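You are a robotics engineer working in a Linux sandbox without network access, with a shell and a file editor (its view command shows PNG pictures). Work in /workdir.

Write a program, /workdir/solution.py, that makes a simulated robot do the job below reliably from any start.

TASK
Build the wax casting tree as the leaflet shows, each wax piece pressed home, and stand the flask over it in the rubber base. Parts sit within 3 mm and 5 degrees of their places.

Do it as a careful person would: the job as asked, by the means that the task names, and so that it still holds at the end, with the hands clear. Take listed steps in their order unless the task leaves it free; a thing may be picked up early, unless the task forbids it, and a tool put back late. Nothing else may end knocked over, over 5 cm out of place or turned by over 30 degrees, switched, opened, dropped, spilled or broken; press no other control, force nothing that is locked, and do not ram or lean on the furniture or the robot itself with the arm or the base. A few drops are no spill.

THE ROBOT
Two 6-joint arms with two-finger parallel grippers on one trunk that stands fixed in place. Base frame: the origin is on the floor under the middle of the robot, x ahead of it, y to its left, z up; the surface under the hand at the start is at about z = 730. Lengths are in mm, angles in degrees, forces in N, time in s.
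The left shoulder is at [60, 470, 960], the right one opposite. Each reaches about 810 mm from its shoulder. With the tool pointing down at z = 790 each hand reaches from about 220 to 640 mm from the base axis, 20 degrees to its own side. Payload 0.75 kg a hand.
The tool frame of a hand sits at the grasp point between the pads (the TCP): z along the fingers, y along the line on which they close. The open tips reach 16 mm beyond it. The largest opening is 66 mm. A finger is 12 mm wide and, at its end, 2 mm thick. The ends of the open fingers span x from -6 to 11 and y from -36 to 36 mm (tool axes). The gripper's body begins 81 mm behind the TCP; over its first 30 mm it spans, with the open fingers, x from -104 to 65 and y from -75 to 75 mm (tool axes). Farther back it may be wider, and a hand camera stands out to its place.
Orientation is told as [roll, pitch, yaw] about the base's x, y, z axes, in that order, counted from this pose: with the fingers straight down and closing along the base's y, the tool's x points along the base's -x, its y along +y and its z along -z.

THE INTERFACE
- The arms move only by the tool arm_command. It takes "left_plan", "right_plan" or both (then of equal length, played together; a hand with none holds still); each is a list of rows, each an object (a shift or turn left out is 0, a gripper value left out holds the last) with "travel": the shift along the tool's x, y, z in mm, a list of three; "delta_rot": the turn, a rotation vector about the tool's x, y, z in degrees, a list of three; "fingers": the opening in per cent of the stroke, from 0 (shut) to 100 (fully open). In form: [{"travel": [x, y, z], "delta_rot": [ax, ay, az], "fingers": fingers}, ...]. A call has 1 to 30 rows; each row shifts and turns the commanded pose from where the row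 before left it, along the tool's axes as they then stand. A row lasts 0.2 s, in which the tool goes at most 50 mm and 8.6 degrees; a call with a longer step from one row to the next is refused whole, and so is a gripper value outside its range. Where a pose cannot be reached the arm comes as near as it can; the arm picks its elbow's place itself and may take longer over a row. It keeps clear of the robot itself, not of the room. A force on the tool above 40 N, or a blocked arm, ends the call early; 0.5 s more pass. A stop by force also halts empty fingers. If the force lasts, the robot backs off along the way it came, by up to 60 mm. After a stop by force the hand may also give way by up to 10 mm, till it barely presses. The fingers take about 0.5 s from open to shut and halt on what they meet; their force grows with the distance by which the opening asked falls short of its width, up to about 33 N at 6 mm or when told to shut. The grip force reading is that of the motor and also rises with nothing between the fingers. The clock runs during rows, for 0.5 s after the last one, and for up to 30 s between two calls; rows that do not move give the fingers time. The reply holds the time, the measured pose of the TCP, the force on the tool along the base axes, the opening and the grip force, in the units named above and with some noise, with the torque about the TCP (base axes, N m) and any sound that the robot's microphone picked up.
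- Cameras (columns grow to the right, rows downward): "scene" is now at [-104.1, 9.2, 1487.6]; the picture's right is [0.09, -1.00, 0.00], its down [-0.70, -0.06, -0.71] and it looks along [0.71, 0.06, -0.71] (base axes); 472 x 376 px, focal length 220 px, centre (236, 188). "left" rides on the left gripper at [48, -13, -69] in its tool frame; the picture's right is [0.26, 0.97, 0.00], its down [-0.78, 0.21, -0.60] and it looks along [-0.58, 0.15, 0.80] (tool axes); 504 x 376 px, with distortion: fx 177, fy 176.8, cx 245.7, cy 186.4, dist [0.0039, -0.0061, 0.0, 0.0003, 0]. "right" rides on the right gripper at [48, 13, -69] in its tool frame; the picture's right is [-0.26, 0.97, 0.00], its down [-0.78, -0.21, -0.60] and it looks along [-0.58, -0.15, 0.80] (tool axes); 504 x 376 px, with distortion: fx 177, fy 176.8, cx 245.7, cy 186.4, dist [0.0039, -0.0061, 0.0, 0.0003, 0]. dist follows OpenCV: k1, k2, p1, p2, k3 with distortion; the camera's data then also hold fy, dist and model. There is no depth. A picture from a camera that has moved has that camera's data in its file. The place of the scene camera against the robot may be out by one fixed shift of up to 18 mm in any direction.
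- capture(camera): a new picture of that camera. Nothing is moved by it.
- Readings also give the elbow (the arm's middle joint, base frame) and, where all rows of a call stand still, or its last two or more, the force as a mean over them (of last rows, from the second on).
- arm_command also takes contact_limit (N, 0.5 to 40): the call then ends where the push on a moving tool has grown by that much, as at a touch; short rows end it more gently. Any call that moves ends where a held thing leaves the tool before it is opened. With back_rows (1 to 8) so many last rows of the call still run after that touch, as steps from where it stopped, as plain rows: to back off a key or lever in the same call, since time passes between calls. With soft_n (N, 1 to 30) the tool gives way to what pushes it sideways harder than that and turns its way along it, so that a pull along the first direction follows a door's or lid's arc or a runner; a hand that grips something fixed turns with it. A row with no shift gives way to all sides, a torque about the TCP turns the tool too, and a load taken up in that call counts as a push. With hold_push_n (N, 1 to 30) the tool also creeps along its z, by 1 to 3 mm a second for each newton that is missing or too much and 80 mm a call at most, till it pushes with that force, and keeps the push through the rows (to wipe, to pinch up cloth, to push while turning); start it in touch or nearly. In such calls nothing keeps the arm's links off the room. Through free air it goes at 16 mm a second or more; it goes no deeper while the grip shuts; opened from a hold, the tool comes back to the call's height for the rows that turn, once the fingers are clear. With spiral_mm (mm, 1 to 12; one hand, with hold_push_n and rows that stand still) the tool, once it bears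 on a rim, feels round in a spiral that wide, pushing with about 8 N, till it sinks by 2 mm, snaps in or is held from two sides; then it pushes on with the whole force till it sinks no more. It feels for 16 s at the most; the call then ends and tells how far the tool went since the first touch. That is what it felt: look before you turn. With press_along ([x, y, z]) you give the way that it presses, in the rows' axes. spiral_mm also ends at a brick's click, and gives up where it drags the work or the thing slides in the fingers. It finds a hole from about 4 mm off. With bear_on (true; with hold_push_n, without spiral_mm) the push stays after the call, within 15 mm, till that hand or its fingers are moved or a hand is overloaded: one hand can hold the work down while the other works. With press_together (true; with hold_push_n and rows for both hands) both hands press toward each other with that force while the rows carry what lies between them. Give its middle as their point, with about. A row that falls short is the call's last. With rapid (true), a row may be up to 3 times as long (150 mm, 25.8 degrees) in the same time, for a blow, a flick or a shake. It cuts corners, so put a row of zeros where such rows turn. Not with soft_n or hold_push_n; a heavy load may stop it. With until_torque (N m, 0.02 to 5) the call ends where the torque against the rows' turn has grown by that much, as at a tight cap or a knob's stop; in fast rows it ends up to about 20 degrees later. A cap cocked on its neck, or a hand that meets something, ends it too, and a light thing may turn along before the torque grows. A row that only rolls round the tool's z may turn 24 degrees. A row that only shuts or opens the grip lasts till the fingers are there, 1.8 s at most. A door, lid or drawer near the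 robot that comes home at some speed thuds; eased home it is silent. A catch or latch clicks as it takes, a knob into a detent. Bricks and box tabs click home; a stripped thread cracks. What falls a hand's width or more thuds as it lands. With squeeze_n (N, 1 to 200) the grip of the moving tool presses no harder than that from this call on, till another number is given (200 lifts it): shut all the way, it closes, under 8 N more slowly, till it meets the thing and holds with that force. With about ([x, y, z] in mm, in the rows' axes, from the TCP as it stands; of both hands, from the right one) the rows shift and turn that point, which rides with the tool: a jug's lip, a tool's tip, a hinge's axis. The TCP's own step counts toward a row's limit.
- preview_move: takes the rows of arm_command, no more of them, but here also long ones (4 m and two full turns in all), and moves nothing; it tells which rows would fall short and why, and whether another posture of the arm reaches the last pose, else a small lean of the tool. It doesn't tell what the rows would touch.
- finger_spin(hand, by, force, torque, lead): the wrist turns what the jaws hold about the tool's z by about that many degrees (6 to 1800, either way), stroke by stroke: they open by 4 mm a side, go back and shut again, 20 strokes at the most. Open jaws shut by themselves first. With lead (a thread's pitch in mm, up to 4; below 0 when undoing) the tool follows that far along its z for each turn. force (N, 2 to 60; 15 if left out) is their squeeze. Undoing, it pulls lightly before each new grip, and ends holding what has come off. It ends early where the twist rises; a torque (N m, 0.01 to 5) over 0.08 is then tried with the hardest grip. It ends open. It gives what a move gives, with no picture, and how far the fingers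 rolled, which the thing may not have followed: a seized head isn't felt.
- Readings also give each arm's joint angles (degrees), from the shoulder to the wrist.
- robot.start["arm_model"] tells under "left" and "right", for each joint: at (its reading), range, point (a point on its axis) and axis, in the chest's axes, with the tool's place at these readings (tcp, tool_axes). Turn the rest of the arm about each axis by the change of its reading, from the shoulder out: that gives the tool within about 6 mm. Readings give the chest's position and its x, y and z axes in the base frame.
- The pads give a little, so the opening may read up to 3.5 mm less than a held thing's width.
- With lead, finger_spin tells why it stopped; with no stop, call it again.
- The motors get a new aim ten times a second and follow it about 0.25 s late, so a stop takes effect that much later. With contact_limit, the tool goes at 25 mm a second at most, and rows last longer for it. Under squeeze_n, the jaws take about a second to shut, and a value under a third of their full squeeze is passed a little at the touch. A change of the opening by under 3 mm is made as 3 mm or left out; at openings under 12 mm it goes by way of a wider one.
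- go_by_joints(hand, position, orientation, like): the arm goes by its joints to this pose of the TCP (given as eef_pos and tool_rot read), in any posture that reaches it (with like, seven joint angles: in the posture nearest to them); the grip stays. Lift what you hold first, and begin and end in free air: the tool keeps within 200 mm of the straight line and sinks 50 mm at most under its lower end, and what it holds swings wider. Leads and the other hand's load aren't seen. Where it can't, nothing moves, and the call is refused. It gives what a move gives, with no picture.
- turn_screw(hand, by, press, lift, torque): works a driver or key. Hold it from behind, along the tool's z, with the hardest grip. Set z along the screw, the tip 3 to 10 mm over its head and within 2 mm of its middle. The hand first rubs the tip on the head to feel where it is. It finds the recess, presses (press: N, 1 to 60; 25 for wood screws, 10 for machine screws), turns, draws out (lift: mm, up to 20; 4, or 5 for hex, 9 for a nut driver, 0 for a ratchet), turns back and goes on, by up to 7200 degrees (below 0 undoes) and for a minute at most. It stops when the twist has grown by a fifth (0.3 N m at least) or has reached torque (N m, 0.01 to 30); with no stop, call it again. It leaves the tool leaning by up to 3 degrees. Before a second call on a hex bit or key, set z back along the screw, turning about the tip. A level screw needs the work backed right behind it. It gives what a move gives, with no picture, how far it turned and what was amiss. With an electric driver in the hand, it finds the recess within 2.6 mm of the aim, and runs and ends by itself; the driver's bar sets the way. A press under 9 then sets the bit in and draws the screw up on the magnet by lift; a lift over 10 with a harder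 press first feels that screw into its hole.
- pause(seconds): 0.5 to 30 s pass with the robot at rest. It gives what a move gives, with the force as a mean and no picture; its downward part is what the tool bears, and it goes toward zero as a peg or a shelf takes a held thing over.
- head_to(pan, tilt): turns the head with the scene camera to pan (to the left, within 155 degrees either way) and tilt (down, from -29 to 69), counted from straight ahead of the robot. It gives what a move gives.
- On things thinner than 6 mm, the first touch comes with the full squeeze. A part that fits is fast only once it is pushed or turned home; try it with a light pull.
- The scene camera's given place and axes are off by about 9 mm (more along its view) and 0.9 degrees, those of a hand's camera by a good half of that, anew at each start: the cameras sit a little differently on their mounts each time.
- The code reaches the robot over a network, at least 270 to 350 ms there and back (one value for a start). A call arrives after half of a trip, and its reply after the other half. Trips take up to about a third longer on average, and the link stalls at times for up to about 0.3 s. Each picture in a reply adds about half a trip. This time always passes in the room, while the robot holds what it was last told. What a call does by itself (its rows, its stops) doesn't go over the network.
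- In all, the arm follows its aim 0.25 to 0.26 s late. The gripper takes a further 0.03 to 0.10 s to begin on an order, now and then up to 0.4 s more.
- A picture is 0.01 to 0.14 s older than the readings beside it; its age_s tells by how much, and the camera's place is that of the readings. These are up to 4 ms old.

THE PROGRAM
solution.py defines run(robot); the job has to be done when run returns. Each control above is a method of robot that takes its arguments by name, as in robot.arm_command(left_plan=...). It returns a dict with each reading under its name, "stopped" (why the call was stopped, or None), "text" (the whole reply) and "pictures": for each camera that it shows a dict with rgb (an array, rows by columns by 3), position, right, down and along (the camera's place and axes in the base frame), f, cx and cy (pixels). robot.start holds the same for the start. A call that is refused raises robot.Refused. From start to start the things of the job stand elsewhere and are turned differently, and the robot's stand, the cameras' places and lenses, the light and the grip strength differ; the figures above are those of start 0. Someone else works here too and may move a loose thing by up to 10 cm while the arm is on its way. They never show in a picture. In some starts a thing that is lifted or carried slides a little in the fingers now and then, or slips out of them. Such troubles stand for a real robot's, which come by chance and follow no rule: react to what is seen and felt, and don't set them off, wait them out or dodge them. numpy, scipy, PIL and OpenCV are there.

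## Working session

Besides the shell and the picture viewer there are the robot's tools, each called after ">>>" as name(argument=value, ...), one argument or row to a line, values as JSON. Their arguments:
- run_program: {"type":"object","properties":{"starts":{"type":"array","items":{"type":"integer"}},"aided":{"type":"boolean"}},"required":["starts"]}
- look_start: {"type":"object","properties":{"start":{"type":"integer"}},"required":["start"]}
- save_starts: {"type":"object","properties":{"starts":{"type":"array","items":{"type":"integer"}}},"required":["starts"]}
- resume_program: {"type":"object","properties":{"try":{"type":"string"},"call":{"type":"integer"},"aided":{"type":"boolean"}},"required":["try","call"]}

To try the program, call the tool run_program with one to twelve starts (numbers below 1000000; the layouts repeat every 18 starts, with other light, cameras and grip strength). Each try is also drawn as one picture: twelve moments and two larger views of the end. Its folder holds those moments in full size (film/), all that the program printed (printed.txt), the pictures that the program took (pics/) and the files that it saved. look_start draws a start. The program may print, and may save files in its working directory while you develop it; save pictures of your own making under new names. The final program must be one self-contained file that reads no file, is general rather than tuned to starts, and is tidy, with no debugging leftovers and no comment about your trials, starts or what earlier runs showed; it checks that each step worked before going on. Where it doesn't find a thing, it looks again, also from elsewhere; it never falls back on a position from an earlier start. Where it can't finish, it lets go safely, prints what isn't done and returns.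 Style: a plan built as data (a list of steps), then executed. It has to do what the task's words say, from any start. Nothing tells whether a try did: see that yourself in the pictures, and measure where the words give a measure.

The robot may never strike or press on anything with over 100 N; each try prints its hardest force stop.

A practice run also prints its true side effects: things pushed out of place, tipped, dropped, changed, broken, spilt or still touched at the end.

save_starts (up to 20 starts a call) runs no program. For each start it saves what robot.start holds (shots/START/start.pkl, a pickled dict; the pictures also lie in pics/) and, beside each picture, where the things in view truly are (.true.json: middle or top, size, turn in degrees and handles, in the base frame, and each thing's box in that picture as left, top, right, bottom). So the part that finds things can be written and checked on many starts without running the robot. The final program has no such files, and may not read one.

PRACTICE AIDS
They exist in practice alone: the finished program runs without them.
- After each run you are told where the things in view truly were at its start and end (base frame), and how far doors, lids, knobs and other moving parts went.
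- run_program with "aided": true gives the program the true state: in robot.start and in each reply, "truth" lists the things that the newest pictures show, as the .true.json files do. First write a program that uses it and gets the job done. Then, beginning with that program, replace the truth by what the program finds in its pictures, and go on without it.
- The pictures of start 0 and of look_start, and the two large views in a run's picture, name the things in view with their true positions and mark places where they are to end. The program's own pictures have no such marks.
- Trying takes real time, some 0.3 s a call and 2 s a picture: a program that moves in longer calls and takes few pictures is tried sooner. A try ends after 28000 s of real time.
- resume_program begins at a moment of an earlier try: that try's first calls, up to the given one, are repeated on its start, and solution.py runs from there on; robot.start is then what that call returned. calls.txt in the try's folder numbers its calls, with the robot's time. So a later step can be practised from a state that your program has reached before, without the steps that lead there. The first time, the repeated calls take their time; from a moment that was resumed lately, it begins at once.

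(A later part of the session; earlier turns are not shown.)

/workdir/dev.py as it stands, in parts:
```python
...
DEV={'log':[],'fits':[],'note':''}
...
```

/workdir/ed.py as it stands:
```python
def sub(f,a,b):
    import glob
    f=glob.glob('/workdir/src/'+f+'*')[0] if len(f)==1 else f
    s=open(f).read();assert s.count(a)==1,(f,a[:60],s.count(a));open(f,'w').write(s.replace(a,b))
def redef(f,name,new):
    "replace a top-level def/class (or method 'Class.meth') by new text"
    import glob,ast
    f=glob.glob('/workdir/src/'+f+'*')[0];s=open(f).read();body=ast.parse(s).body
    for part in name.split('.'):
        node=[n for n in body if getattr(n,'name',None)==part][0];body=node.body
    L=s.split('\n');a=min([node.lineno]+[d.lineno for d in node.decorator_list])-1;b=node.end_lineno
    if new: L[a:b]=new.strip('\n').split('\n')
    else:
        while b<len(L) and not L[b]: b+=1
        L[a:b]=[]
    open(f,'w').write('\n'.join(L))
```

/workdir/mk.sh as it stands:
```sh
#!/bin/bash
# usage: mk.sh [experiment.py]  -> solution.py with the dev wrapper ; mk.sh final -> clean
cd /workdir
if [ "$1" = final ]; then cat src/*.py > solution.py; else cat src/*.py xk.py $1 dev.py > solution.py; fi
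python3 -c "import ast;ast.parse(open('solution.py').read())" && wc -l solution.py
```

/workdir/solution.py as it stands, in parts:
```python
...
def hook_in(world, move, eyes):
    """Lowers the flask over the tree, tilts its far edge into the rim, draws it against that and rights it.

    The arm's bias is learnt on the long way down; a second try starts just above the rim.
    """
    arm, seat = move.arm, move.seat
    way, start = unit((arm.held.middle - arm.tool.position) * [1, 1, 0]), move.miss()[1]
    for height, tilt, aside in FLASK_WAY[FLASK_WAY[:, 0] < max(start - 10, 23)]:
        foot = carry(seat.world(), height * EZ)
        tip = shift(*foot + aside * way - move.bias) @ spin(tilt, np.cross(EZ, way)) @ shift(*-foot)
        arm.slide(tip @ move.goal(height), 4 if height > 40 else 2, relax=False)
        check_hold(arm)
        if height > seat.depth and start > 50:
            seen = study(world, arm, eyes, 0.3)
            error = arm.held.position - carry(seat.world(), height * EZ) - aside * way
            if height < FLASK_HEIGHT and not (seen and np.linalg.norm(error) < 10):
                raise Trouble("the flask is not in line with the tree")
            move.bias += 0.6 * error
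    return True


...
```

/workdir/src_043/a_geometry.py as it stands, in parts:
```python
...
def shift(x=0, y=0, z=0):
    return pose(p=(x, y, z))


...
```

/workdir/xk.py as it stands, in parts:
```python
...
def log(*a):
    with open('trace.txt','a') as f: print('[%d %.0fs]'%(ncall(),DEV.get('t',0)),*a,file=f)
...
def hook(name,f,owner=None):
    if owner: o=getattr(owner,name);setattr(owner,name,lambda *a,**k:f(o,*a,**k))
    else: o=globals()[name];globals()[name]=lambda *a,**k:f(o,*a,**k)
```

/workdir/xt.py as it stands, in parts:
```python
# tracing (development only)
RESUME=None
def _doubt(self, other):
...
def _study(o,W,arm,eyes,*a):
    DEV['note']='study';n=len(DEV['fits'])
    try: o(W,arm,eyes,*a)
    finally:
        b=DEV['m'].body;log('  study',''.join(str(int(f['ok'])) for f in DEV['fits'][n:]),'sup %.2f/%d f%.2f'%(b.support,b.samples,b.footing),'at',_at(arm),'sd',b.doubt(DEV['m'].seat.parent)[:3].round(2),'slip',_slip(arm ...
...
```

>>> resume_program(
  try="043_start142",
  call=439,
)

```text
start 142: the program ran to its end; ended at 1393 s after 149 calls; force stops 0; side effects: flask is still touched; picture: runs/044_start142/film.png
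truly, at the start (base frame, mm): steel casting flask middle [459.0, -365.0, 809.0], turned 127.0 degrees; red wax tier middle [572.0, -43.0, 762.0], turned -169.0 degrees; green wax tier middle [334.0, -364.0, 766.0], turned -116.0 degrees; beeswax ring middle [360.0, 210.0, 762.0], turned -90.0 degrees; beeswax ring middle [360.0, 160.0, 762.0], turned -90.0 degrees; beeswax ring middle [360.0, 110.0, 762.0], turned -90.0 degrees; beeswax ring middle [360.0, 60.0, 762.0], turned -90.0 degrees; beeswax leaf middle [450.0, 210.0, 765.0], turned -90.0 degrees; beeswax leaf middle [450.0, 160.0, 765.0], turned -90.0 degrees; beeswax leaf middle [450.0, 110.0, 765.0], turned -90.0 degrees; beeswax leaf middle [450.0, 60.0, 765.0], turned -90.0 degrees; beeswax fan middle [540.0, 110.0, 764.0], turned -90.0 degrees; rubber sprue base middle [470.0, -80.0, 750.0], turned -90.0 degrees; casting kit board middle [450.0, -80.0, 741.0], turned -90.0 degrees; casting tree leaflet middle [732.0, -94.0, 863.0], turned -91.0 degrees
truly, at the end (base frame, mm): steel casting flask middle [471.0, -81.0, 933.0], turned -165.0 degrees; red wax tier middle [470.0, -80.0, 774.0], turned -91.0 degrees; green wax tier middle [470.0, -80.0, 814.0], turned -90.0 degrees; beeswax ring middle [470.0, -107.0, 790.0], turned -90.0 degrees; beeswax ring middle [497.0, -80.0, 790.0], turned -91.0 degrees; beeswax ring middle [443.0, -80.0, 790.0], turned -91.0 degrees; beeswax ring middle [471.0, -53.0, 790.0], turned -90.0 degrees; beeswax leaf middle [453.0, -98.0, 840.0], turned -91.0 degrees; beeswax leaf middle [488.0, -98.0, 840.0], turned -91.0 degrees; beeswax leaf middle [488.0, -63.0, 840.0], turned -92.0 degrees; beeswax leaf middle [453.0, -62.0, 840.0], turned -92.0 degrees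; beeswax fan middle [470.0, -80.0, 852.0], turned -90.0 degrees; casting kit board middle [450.0, -80.0, 741.0], turned -90.0 degrees; rubber sprue base middle [470.0, -80.0, 750.0], turned -90.0 degrees; casting tree leaflet middle [732.0, -94.0, 863.0], turned -91.0 degrees; striped cloth middle [465.0, 413.0, 757.0], its own corners [[564.0, 461.0, 748.0], [596.0, 416.0, 744.0], [375.0, 295.0, 730.0], [369.0, 464.0, 730.0]], 29% lying open
Trying again: the flask is not in line with the tree.
Trying again: the flask is not in line with the tree.
Trying again: the flask is not in line with the tree.
Trying again: the flask is not in line with the tree.
Trying again: the flask is not in line with the tree.
Trying again: the flask is not in line with the tree.
Traceback (most recent call last):
  File "solution.py", line 2403, in run
    try: _run(_Tap(robot))
         ~~~~^^^^^^^^^^^^^
  File "solution.py", line 2374, in run
    _step(i,f,W,*a)
    ~~~~~^^^^^^^^^^
  File "solution.py", line 2289, in _step
    return f(W,*a)
  File "solution.py", line 2161, in fill
    deliver(world, move.arm.move)
    ~~~~~~~^^^^^^^^^^^^^^^^^^^^^^
  File "solution.py", line 2077, in deliver
    insert(world, move)
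    ~~~~~~^^^^^^^^^^^^^
  File "solution.py", line 2030, in insert
    if approach(world, move, eyes) and sink(world, move, eyes):
       ~~~~~~~~^^^^^^^^^^^^^^^^^^^
  File "solution.py", line 2260, in <lambda>
    else: o=globals()[name];globals()[name]=lambda *a,**k:f(o,*a,**k)
                                                          ~^^^^^^^^^^
  File "solution.py", line 2334, in _dip
    try: return o(W,m,e)
                ~^^^^^^^
  File "solution.py", line 1960, in hook_in
    raise Trouble("the flask is not in line with the tree")
<run_path>.Trouble: the flask is not in line with the tree
```

```bash
cd /workdir && cut -c1-190 runs/044_start142/trace.txt | grep -v confirm | head -70; sed -i 's/    try: o(W,arm,eyes,\*a)/    try: return o(W,arm,eyes,*a)/' xt.py && grep -n "eyes,\*a" xt.py
```

```text
[439 0s] === step 9 stand the flask in the base cpu 2
[439 0s] STASH
[439 0s] PICK right flask at [ -11.3 -284.8   -0.1] tilt 20 askew 0 to [0. 0. 8.]    cpu 2
[447 1012s]  shut: off [-0.2 -0.4 -0.7 -0.3 -0.3 -0.1] gap 1.9 F [-4. -1.  1.]
[449 1016s]   study 111 sup 0.37/219 f1.00 at [276.6  65.8  18.    0.2   0.4 -67. ] sd [0.71 0.34 0.37] slip [-0.   0.2 -0.7 -0.4  0.4  1.6]
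[449 1016s]  held: gap 1.9 slip [-0.   0.2 -0.7 -0.4  0.4  1.6] F [ 3.  1. -3.]
[452 1038s]   observer True [-228.  -72.  166.] own [ -18. -104.  356.]
[454 1038s]   study 11 sup 0.43/218 f1.00 at [  1.4   2.2 163.    0.8   1.    1. ] sd [0.26 0.3  0.4 ] slip [-1.3  0.  -0.7  0.3  0.5  2.8]
[457 1044s]   study 11 sup 0.42/229 f1.00 at [  1.1   4.1 143.8   0.4  -0.4  -0.1] sd [0.24 0.27 0.24] slip [-1.7  0.1 -0.4  0.4  0.4  3.2]
[460 1050s]   study 11 sup 0.41/216 f1.00 at [  0.5   1.4 115.6   0.3  -0.5  -1. ] sd [0.23 0.24 0.22] slip [-1.   0.3 -0.6  0.2  0.4  2.4]
[460 1050s]   TROUBLE the flask is not in line with the tree
[460 1050s]   dip (0.5 -2.6|163.0|-3) (1.6 -3.7|143.9|2) 0.6° (0.2 -0.7|115.9|-0) 0.6°
[463 1063s]   observer True [-261.    0.  133.] own [ -20. -104.  353.]
[465 1063s]   study 11 sup 0.46/206 f1.00 at [  1.1   2.6 160.4   1.1   1.    3. ] sd [0.22 0.27 0.27] slip [-3.4  0.1 -0.6  0.4  0.4  5.6]
[468 1068s]   study 11 sup 0.44/205 f1.00 at [  0.6   2.6 144.7   0.4  -0.3  -0.2] sd [0.2  0.26 0.22] slip [-3.6  0.1 -0.4  0.2  0.4  5.9]
[471 1074s]   study 1111 sup 0.41/212 f1.00 at [ -0.9  -0.3 115.8   0.4  -0.3  -3.8] sd [0.18 0.23 0.19] slip [-1.   0.3 -0.7 -0.1  0.4  2.4]
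[471 1074s]   TROUBLE the flask is not in line with the tree
[471 1074s]   dip (0.9 -2.9|160.4|-8) (0.6 -2.0|144.9|2) 0.6° (0.0 1.0|115.8|0) 0.5°
[472 1082s]  set_down flask to [  20. -270.]
[482 1117s]  inspect flask [  26. -270.   70.] True [  22.3 -268.9   -1.5   -0.3   -0.3 -150.4] world [ 491.7 -349.7  808.5] sup 0.63/165
[482 1117s] PICK right flask at [  22.3 -268.9   -1.5] tilt 20 askew 0 to [0. 0. 8.]    cpu 25
[490 1135s]  shut: off [-0.7 -0.1 -0.4 -0.4  0.2 -0.4] gap 1.6 F [1. 1. 0.]
[492 1139s]   study 1 sup 0.44/157 f1.00 at [-94.1 251.1  16.4  -0.2  -0.2  47.2] sd [0.5  0.36 0.44] slip [-0.6 -0.  -0.4  0.  -0.3  1.9]
[492 1139s]  held: gap 1.6 slip [-0.6 -0.  -0.4  0.  -0.3  1.9] F [-0. -0. -6.]
[494 1152s]   observer True [-63. 204. 167.] own [-108.   27.  355.]
[496 1152s]   study 11 sup 0.43/220 f1.00 at [ -1.5   2.1 166.1  -4.6   4.   -0.2] sd [0.34 0.32 0.24] slip [-0.8 -0.  -0.4 -0.2 -0.2  1.9]
[499 1157s]   study 11 sup 0.47/207 f1.00 at [ -0.6   1.8 140.1  -3.9   3.   -0.3] sd [0.26 0.29 0.21] slip [-0.9  0.  -0.5 -0.1 -0.2  2.1]
[502 1162s]   study 11 sup 0.41/206 f1.00 at [ -0.7  -1.5 121.6  -2.    1.9   0.4] sd [0.23 0.26 0.19] slip [-1.   0.1 -0.2  0.2 -0.4  2.3]
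[502 1162s]   TROUBLE the flask is not in line with the tree
[502 1162s]   dip (-0.5 -2.4|166.1|-7) (-1.6 -1.6|140.3|-7) 4.9° (0.9 0.0|121.6|-10) 2.6°
[506 1183s]   observer True [ 29. 197. 158.] own [-106.   29.  352.]
[508 1183s]   study 11 sup 0.46/212 f1.00 at [ -1.7   1.9 162.4  -4.3   3.7  -0.4] sd [0.28 0.29 0.23] slip [-0.9  0.  -0.3  0.  -0.3  2.1]
[511 1188s]   study 11 sup 0.43/216 f1.00 at [ -2.   -1.6 150.1  -4.5   3.6   0.1] sd [0.27 0.27 0.21] slip [-0.9  0.  -0.3  0.1 -0.4  2.1]
[514 1194s]   study 11 sup 0.45/214 f1.00 at [  0.6  -0.3 120.3  -2.    2.1   0.2] sd [0.17 0.26 0.18] slip [-1.1  0.1 -0.2  0.2 -0.4  2.4]
[514 1194s]   TROUBLE the flask is not in line with the tree
[514 1194s]   dip (-0.1 -2.4|162.4|-7) (2.1 -0.4|150.3|2) 5.6° (-0.2 0.6|120.6|-3) 2.9°
[515 1201s]  set_down flask to [  60. -270.]
[526 1237s]  inspect flask [  65. -273.   70.] True [  60.9 -270.2    0.5    0.     0.2  179.6] world [ 530.4 -352.2  810.3] sup 0.62/163
[526 1237s] PICK right flask at [  60.9 -270.2    0.5] tilt 20 askew 0 to [0. 0. 8.]    cpu 43
[533 1254s]  shut: off [-0.5 -0.5  0.7 -0.1  0.1 -0. ] gap 2.5 F [-2. -1.  0.]
[535 1258s]   study 11 sup 0.41/163 f1.00 at [-123.6  243.1   13.1   -1.    -3.3   14.9] sd [0.43 0.33 0.46] slip [-0.5 -0.2  0.8  3.2 -1.5 -0.7]
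[535 1258s]  held: gap 2.4 slip [-0.5 -0.2  0.8  3.2 -1.5 -0.7] F [ 6.  0. -4.]
[538 1274s]   observer True [-214.   88.  145.] own [-95. -34. 357.]
[540 1274s]   study 11 sup 0.55/223 f1.00 at [  0.6   0.4 162.4   0.5   0.1  -0. ] sd [0.29 0.23 0.31] slip [-0.6 -0.1  0.8  3.8 -1.6 -0.6]
[543 1279s]   study 11 sup 0.52/229 f1.00 at [ -1.    2.3 137.4   1.3   0.2   0.3] sd [0.28 0.21 0.25] slip [-0.8 -0.1  0.9  3.9 -1.6 -0.5]
[546 1284s]   study 11 sup 0.51/228 f1.00 at [ -1.6   2.  117.6   1.4   0.2   0.1] sd [0.27 0.18 0.21] slip [-0.7 -0.1  0.8  3.9 -1.5 -0.4]
[546 1284s]   TROUBLE the flask is not in line with the tree
[546 1284s]   dip (-0.1 0.2|162.4|-1) (-1.3 -1.7|137.8|1) 1.3° (-0.6 -2.1|118.1|-0) 1.1°
[549 1296s]   observer True [-176.  152.  124.] own [-95. -34. 358.]
[551 1296s]   study 11 sup 0.56/237 f1.00 at [ -1.4   1.7 163.2   0.5   0.6   1.3] sd [0.26 0.22 0.31] slip [-2.  -0.1  0.8  3.9 -1.7  1.1]
[554 1301s]   study 11 sup 0.56/214 f1.00 at [  1.   -0.6 148.7   0.4   0.5   0.5] sd [0.27 0.22 0.22] slip [-2.3  0.   0.9  3.9 -1.7  1.5]
[557 1307s]   study 11 sup 0.54/207 f1.00 at [ -1.4  -0.4 120.3   0.6   0.7  -0.4] sd [0.25 0.2  0.22] slip [-1.9 -0.   1.   3.9 -1.8  0.9]
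[557 1307s]   TROUBLE the flask is not in line with the tree
[557 1307s]   dip (-0.2 -2.2|163.2|-1) (0.4 1.2|149.0|-2) 0.6° (1.0 -0.4|120.4|0) 0.9°
[558 1313s]  set_down flask to [ -20. -250.]
[568 1348s]  inspect flask [ -19. -258.   70.] True [ -20.3 -253.7   -1.8    0.8    0.3  178.6] world [ 450.  -335.3  807.9] sup 0.70/114
[568 1348s] PICK right flask at [ -20.3 -253.7   -1.8] tilt 20 askew 0 to [0. 0. 8.]    cpu 63
[575 1363s]  shut: off [ 0.1 -0.   0.6  0.   0.2 -0.4] gap 2.2 F [-0.  1. -0.]
[577 1366s]   study 1 sup 0.51/187 f1.00 at [ 84.1 234.2  14.6  -3.2  -0.3 -17.1] sd [0.38 0.27 0.36] slip [ 0.  -0.   0.6  3.3 -1.  -1.6]
[577 1366s]  held: gap 2.2 slip [ 0.  -0.   0.6  3.3 -1.  -1.6] F [ 0. -0. -5.]
[580 1381s]   observer True [-62. 202. 150.] own [-106.  -16.  356.]
[582 1381s]   study 01 sup 0.45/232 f1.00 at [  0.4  -0.1 164.9  -0.9   1.8  -0.3] sd [0.32 0.29 0.46] slip [ 0.3 -0.1  0.5  3.8 -1.1 -1.8]
[585 1386s]   study 11 sup 0.46/224 f1.00 at [ -0.4   0.4 143.7   0.4   0.1   0.1] sd [0.23 0.26 0.26] slip [ 0.2 -0.1  0.6  3.9 -1.1 -1.7]
[588 1392s]   study 11 sup 0.46/221 f1.00 at [  0.1   2.4 116.    0.8  -0.3   0.1] sd [0.16 0.24 0.19] slip [ 0.1 -0.   0.4  3.9 -1.1 -1.5]
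[588 1392s]   TROUBLE the flask is not in line with the tree
[588 1392s]   dip (0.3 0.2|164.9|-7) (0.2 -0.3|143.9|-9) 0.4° (-1.3 -1.6|116.4|0) 0.8°
49:def _study(o,W,arm,eyes,*a):
51:    try: return o(W,arm,eyes,*a)
```

```bash
cd /workdir && sed -e "s#^RESUME=None#RESUME='/workdir/runs/043_start142/st_439.pkl'#" xt.py > xr.py && cat >> xr.py <<'E'
def _off(o,arm,goal,*a,**k):
    if DEV.get('dip'):
        DEV['nd']=DEV.get('nd',0)+1
        if DEV['nd']==3: goal=shift(14,-14,0)@goal;log('  INJECT')
    return o(arm,goal,*a,**k)
hook('slide',_off,Arm)
E
./mk.sh xr.py
```

```text
2418 solution.py
```

>>> resume_program(
  try="043_start142",
  call=439,
)

```text
start 142: the program ran to its end; ended at 1154 s after 65 calls; force stops 0; side effects: none; picture: runs/045_start142/film.png
truly, at the start (base frame, mm): steel casting flask middle [459.0, -365.0, 809.0], turned 127.0 degrees; red wax tier middle [572.0, -43.0, 762.0], turned -169.0 degrees; green wax tier middle [334.0, -364.0, 766.0], turned -116.0 degrees; beeswax ring middle [360.0, 210.0, 762.0], turned -90.0 degrees; beeswax ring middle [360.0, 160.0, 762.0], turned -90.0 degrees; beeswax ring middle [360.0, 110.0, 762.0], turned -90.0 degrees; beeswax ring middle [360.0, 60.0, 762.0], turned -90.0 degrees; beeswax leaf middle [450.0, 210.0, 765.0], turned -90.0 degrees; beeswax leaf middle [450.0, 160.0, 765.0], turned -90.0 degrees; beeswax leaf middle [450.0, 110.0, 765.0], turned -90.0 degrees; beeswax leaf middle [450.0, 60.0, 765.0], turned -90.0 degrees; beeswax fan middle [540.0, 110.0, 764.0], turned -90.0 degrees; rubber sprue base middle [470.0, -80.0, 750.0], turned -90.0 degrees; casting kit board middle [450.0, -80.0, 741.0], turned -90.0 degrees; casting tree leaflet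 middle [732.0, -94.0, 863.0], turned -91.0 degrees
truly, at the end (base frame, mm): steel casting flask middle [471.0, -80.0, 817.0], turned -166.0 degrees; red wax tier middle [471.0, -80.0, 774.0], turned -91.0 degrees; green wax tier middle [471.0, -80.0, 814.0], turned -91.0 degrees; beeswax ring middle [471.0, -107.0, 790.0], turned -91.0 degrees; beeswax ring middle [444.0, -79.0, 790.0], turned -92.0 degrees; beeswax ring middle [472.0, -53.0, 790.0], turned -91.0 degrees; beeswax leaf middle [453.0, -97.0, 840.0], turned -91.0 degrees; beeswax leaf middle [489.0, -98.0, 840.0], turned -92.0 degrees; beeswax leaf middle [489.0, -63.0, 840.0], turned -92.0 degrees; beeswax leaf middle [454.0, -62.0, 840.0], turned -93.0 degrees; beeswax fan middle [471.0, -80.0, 852.0], turned -91.0 degrees; striped cloth middle [465.0, 413.0, 757.0], its own corners [[564.0, 461.0, 748.0], [596.0, 416.0, 744.0], [375.0, 295.0, 730.0], [369.0, 464.0, 730.0]], 29% lying open; cloth box middle [400.0, 765.0, 755.0], turned -90.0 degrees; cedar lid middle [647.0, 765.0, 748.0], turned -90.0 degrees
Trying again: the flask is not in line with the tree.
```

```bash
cd /workdir && cut -c1-230 runs/045_start142/trace.txt | grep -v confirm | head -70
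```

```text
[439 0s] === step 9 stand the flask in the base cpu 1
[439 0s] STASH
[439 0s] PICK right flask at [ -11.3 -284.8   -0.1] tilt 20 askew 0 to [0. 0. 8.]    cpu 1
[448 1013s]  shut: off [-0.2 -0.1 -0.7 -0.2 -0.3 -0.3] gap 1.6 F [3. 1. 5.]
[450 1017s]   study 111 sup 0.38/221 f1.00 at [277.1  66.1  17.3   0.2   0.1 -67. ] sd [0.67 0.33 0.36] slip [-0.3  0.2 -0.7 -0.2  0.8  1.6]
[450 1017s]  held: gap 1.6 slip [-0.3  0.2 -0.7 -0.2  0.8  1.6] F [ 3. -0. -4.]
[453 1038s]   observer True [-190.  -44.  137.] own [ -19. -104.  355.]
[455 1038s]   study 11 sup 0.43/226 f1.00 at [  0.8   0.6 163.2   0.9   1.4   1.7] sd [0.3  0.31 0.48] slip [-1.7  0.1 -0.7 -0.2  0.7  3.4]
[458 1043s]   study 11 sup 0.48/225 f1.00 at [  1.5   3.3 141.4   0.5  -0.6  -0.1] sd [0.29 0.29 0.33] slip [-1.9  0.1 -0.7 -0.1  0.7  3.7]
[461 1048s]   study 11 sup 0.40/214 f1.00 at [ -0.1   0.5 116.4   0.4  -0.7  -1.4] sd [0.21 0.24 0.19] slip [-1.2  0.2 -0.6 -0.2  0.6  2.7]
[461 1048s]   INJECT
[464 1054s]   study 111 sup 0.44/225 f1.00 at [ 5.4  9.3 98.   2.6 -1.7  0.5] sd [0.23 0.34 0.21] slip [-0.8  0.2 -0.5 -0.1  0.6  2.3]
[464 1054s]   TROUBLE the flask is not in line with the tree
[464 1054s]   dip (0.2 -1.0|163.2|-3) (0.7 -3.4|141.7|-5) 0.6° (-0.1 -0.0|116.4|0) 0.9° (1.6 -15.4|99.5|1) 0.4°
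[467 1068s]   observer True [-258.  -74.  125.] own [ -20. -104.  352.]
[469 1068s]   study 11 sup 0.43/234 f1.00 at [  2.1   5.  160.9   0.6   1.3   0.5] sd [0.32 0.37 0.29] slip [-1.5  0.2 -0.2 -0.1  0.7  2.7]
[472 1074s]   study 11 sup 0.45/220 f1.00 at [ -0.5   2.2 149.5   0.2   0.    0.1] sd [0.28 0.32 0.25] slip [-1.7  0.3 -0.2 -0.1  0.7  2.9]
[475 1080s]   study 11 sup 0.44/220 f1.00 at [ -0.1  -1.7 116.9  -0.1  -0.1  -0.8] sd [0.24 0.26 0.22] slip [-1.5  0.5 -0.1 -0.3  0.6  2.3]
[478 1084s]   study 11 sup 0.41/223 f1.00 at [ -1.5  -0.6 101.1   0.3   0.3  -0.4] sd [0.23 0.24 0.21] slip [-1.3  0.6 -0.  -0.3  0.6  2. ]
[481 1090s]   study 11 sup 0.42/225 f1.00 at [ 0.9 -0.5 69.2  0.   0.  -0.5] sd [0.22 0.22 0.21] slip [-1.3  0.8  0.3 -0.5  0.3  1.8]
[484 1095s]   study 11 sup 0.47/240 f1.00 at [-0.6  1.  46.7  0.2  0.  -0.4] sd [0.21 0.2  0.2 ] slip [-1.2  0.8  0.2 -0.4  0.4  1.7]
[487 1100s]   study 11 sup 0.52/249 f1.00 at [ 2.1 -2.7 33.8 -3.1 -3.8 -0.5] sd [0.2  0.19 0.2 ] slip [-0.9  0.7  0.1 -0.4  0.4  1.6]
[490 1106s]   study 11 sup 0.51/256 f1.00 at [ 3.  -2.2 23.8 -3.  -3.7 -0.1] sd [0.2  0.18 0.19] slip [-0.9  0.6  0.  -0.4  0.5  1.8]
[493 1118s]   dip (0.7 -10.9|160.9|-0) (1.1 -4.9|149.2|-4) 0.5° (-1.4 -0.6|116.3|-1) 0.5° (0.4 -0.6|101.1|-0) 0.4° (-1.7 -1.4|69.1|1) 0.4° (0.9 -1.4|47.1|1) 0.3° (-3.8 1.3|34.0|-6) 5.0° (-4.6 0.3|24.0|-3) 4.8° (-4.4 1.2|10.4|2) 4.
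[494 1122s]   enter None 4~: (0.2 -0.5|1.6|-6) []
[497 1124s]   study 11 sup 0.58/226 f1.00 at [0.2 0.7 1.3 0.2 0.  0.4] sd [0.24 0.2  0.24] slip [-1.   0.5 -0.  -0.   0.1  2.2]
[501 1133s]  released flask at [   0.7   -0.7   -0.5   -0.3   -1.1 -104.4] sup 0.62/157 base [ 0.2 -0.7  1.8  1.   0.7 -1.5]
[501 1133s] STASH
[501 1133s] === step 10 take the hands clear cpu 32
[501 1133s] STASH
```

```bash
cd /workdir && cat > p.py <<'E'
from ed import *
sub('j','np.linalg.norm(error) < 10):','np.linalg.norm(error) < 8):')
E
python3 p.py && ./mk.sh xt.py && grep -n "^RESUME\|^STEPS={\|^DROPS={" solution.py; python3 -c "print([(s,s%18) for s in (162,163,165,166,168,169,171,173,175,177,178,179)])"
```

```text
2412 solution.py
2262:RESUME=None
2269:STEPS={},
2270:DROPS={},
[(162, 0), (163, 1), (165, 3), (166, 4), (168, 6), (169, 7), (171, 9), (173, 11), (175, 13), (177, 15), (178, 16), (179, 17)]
```

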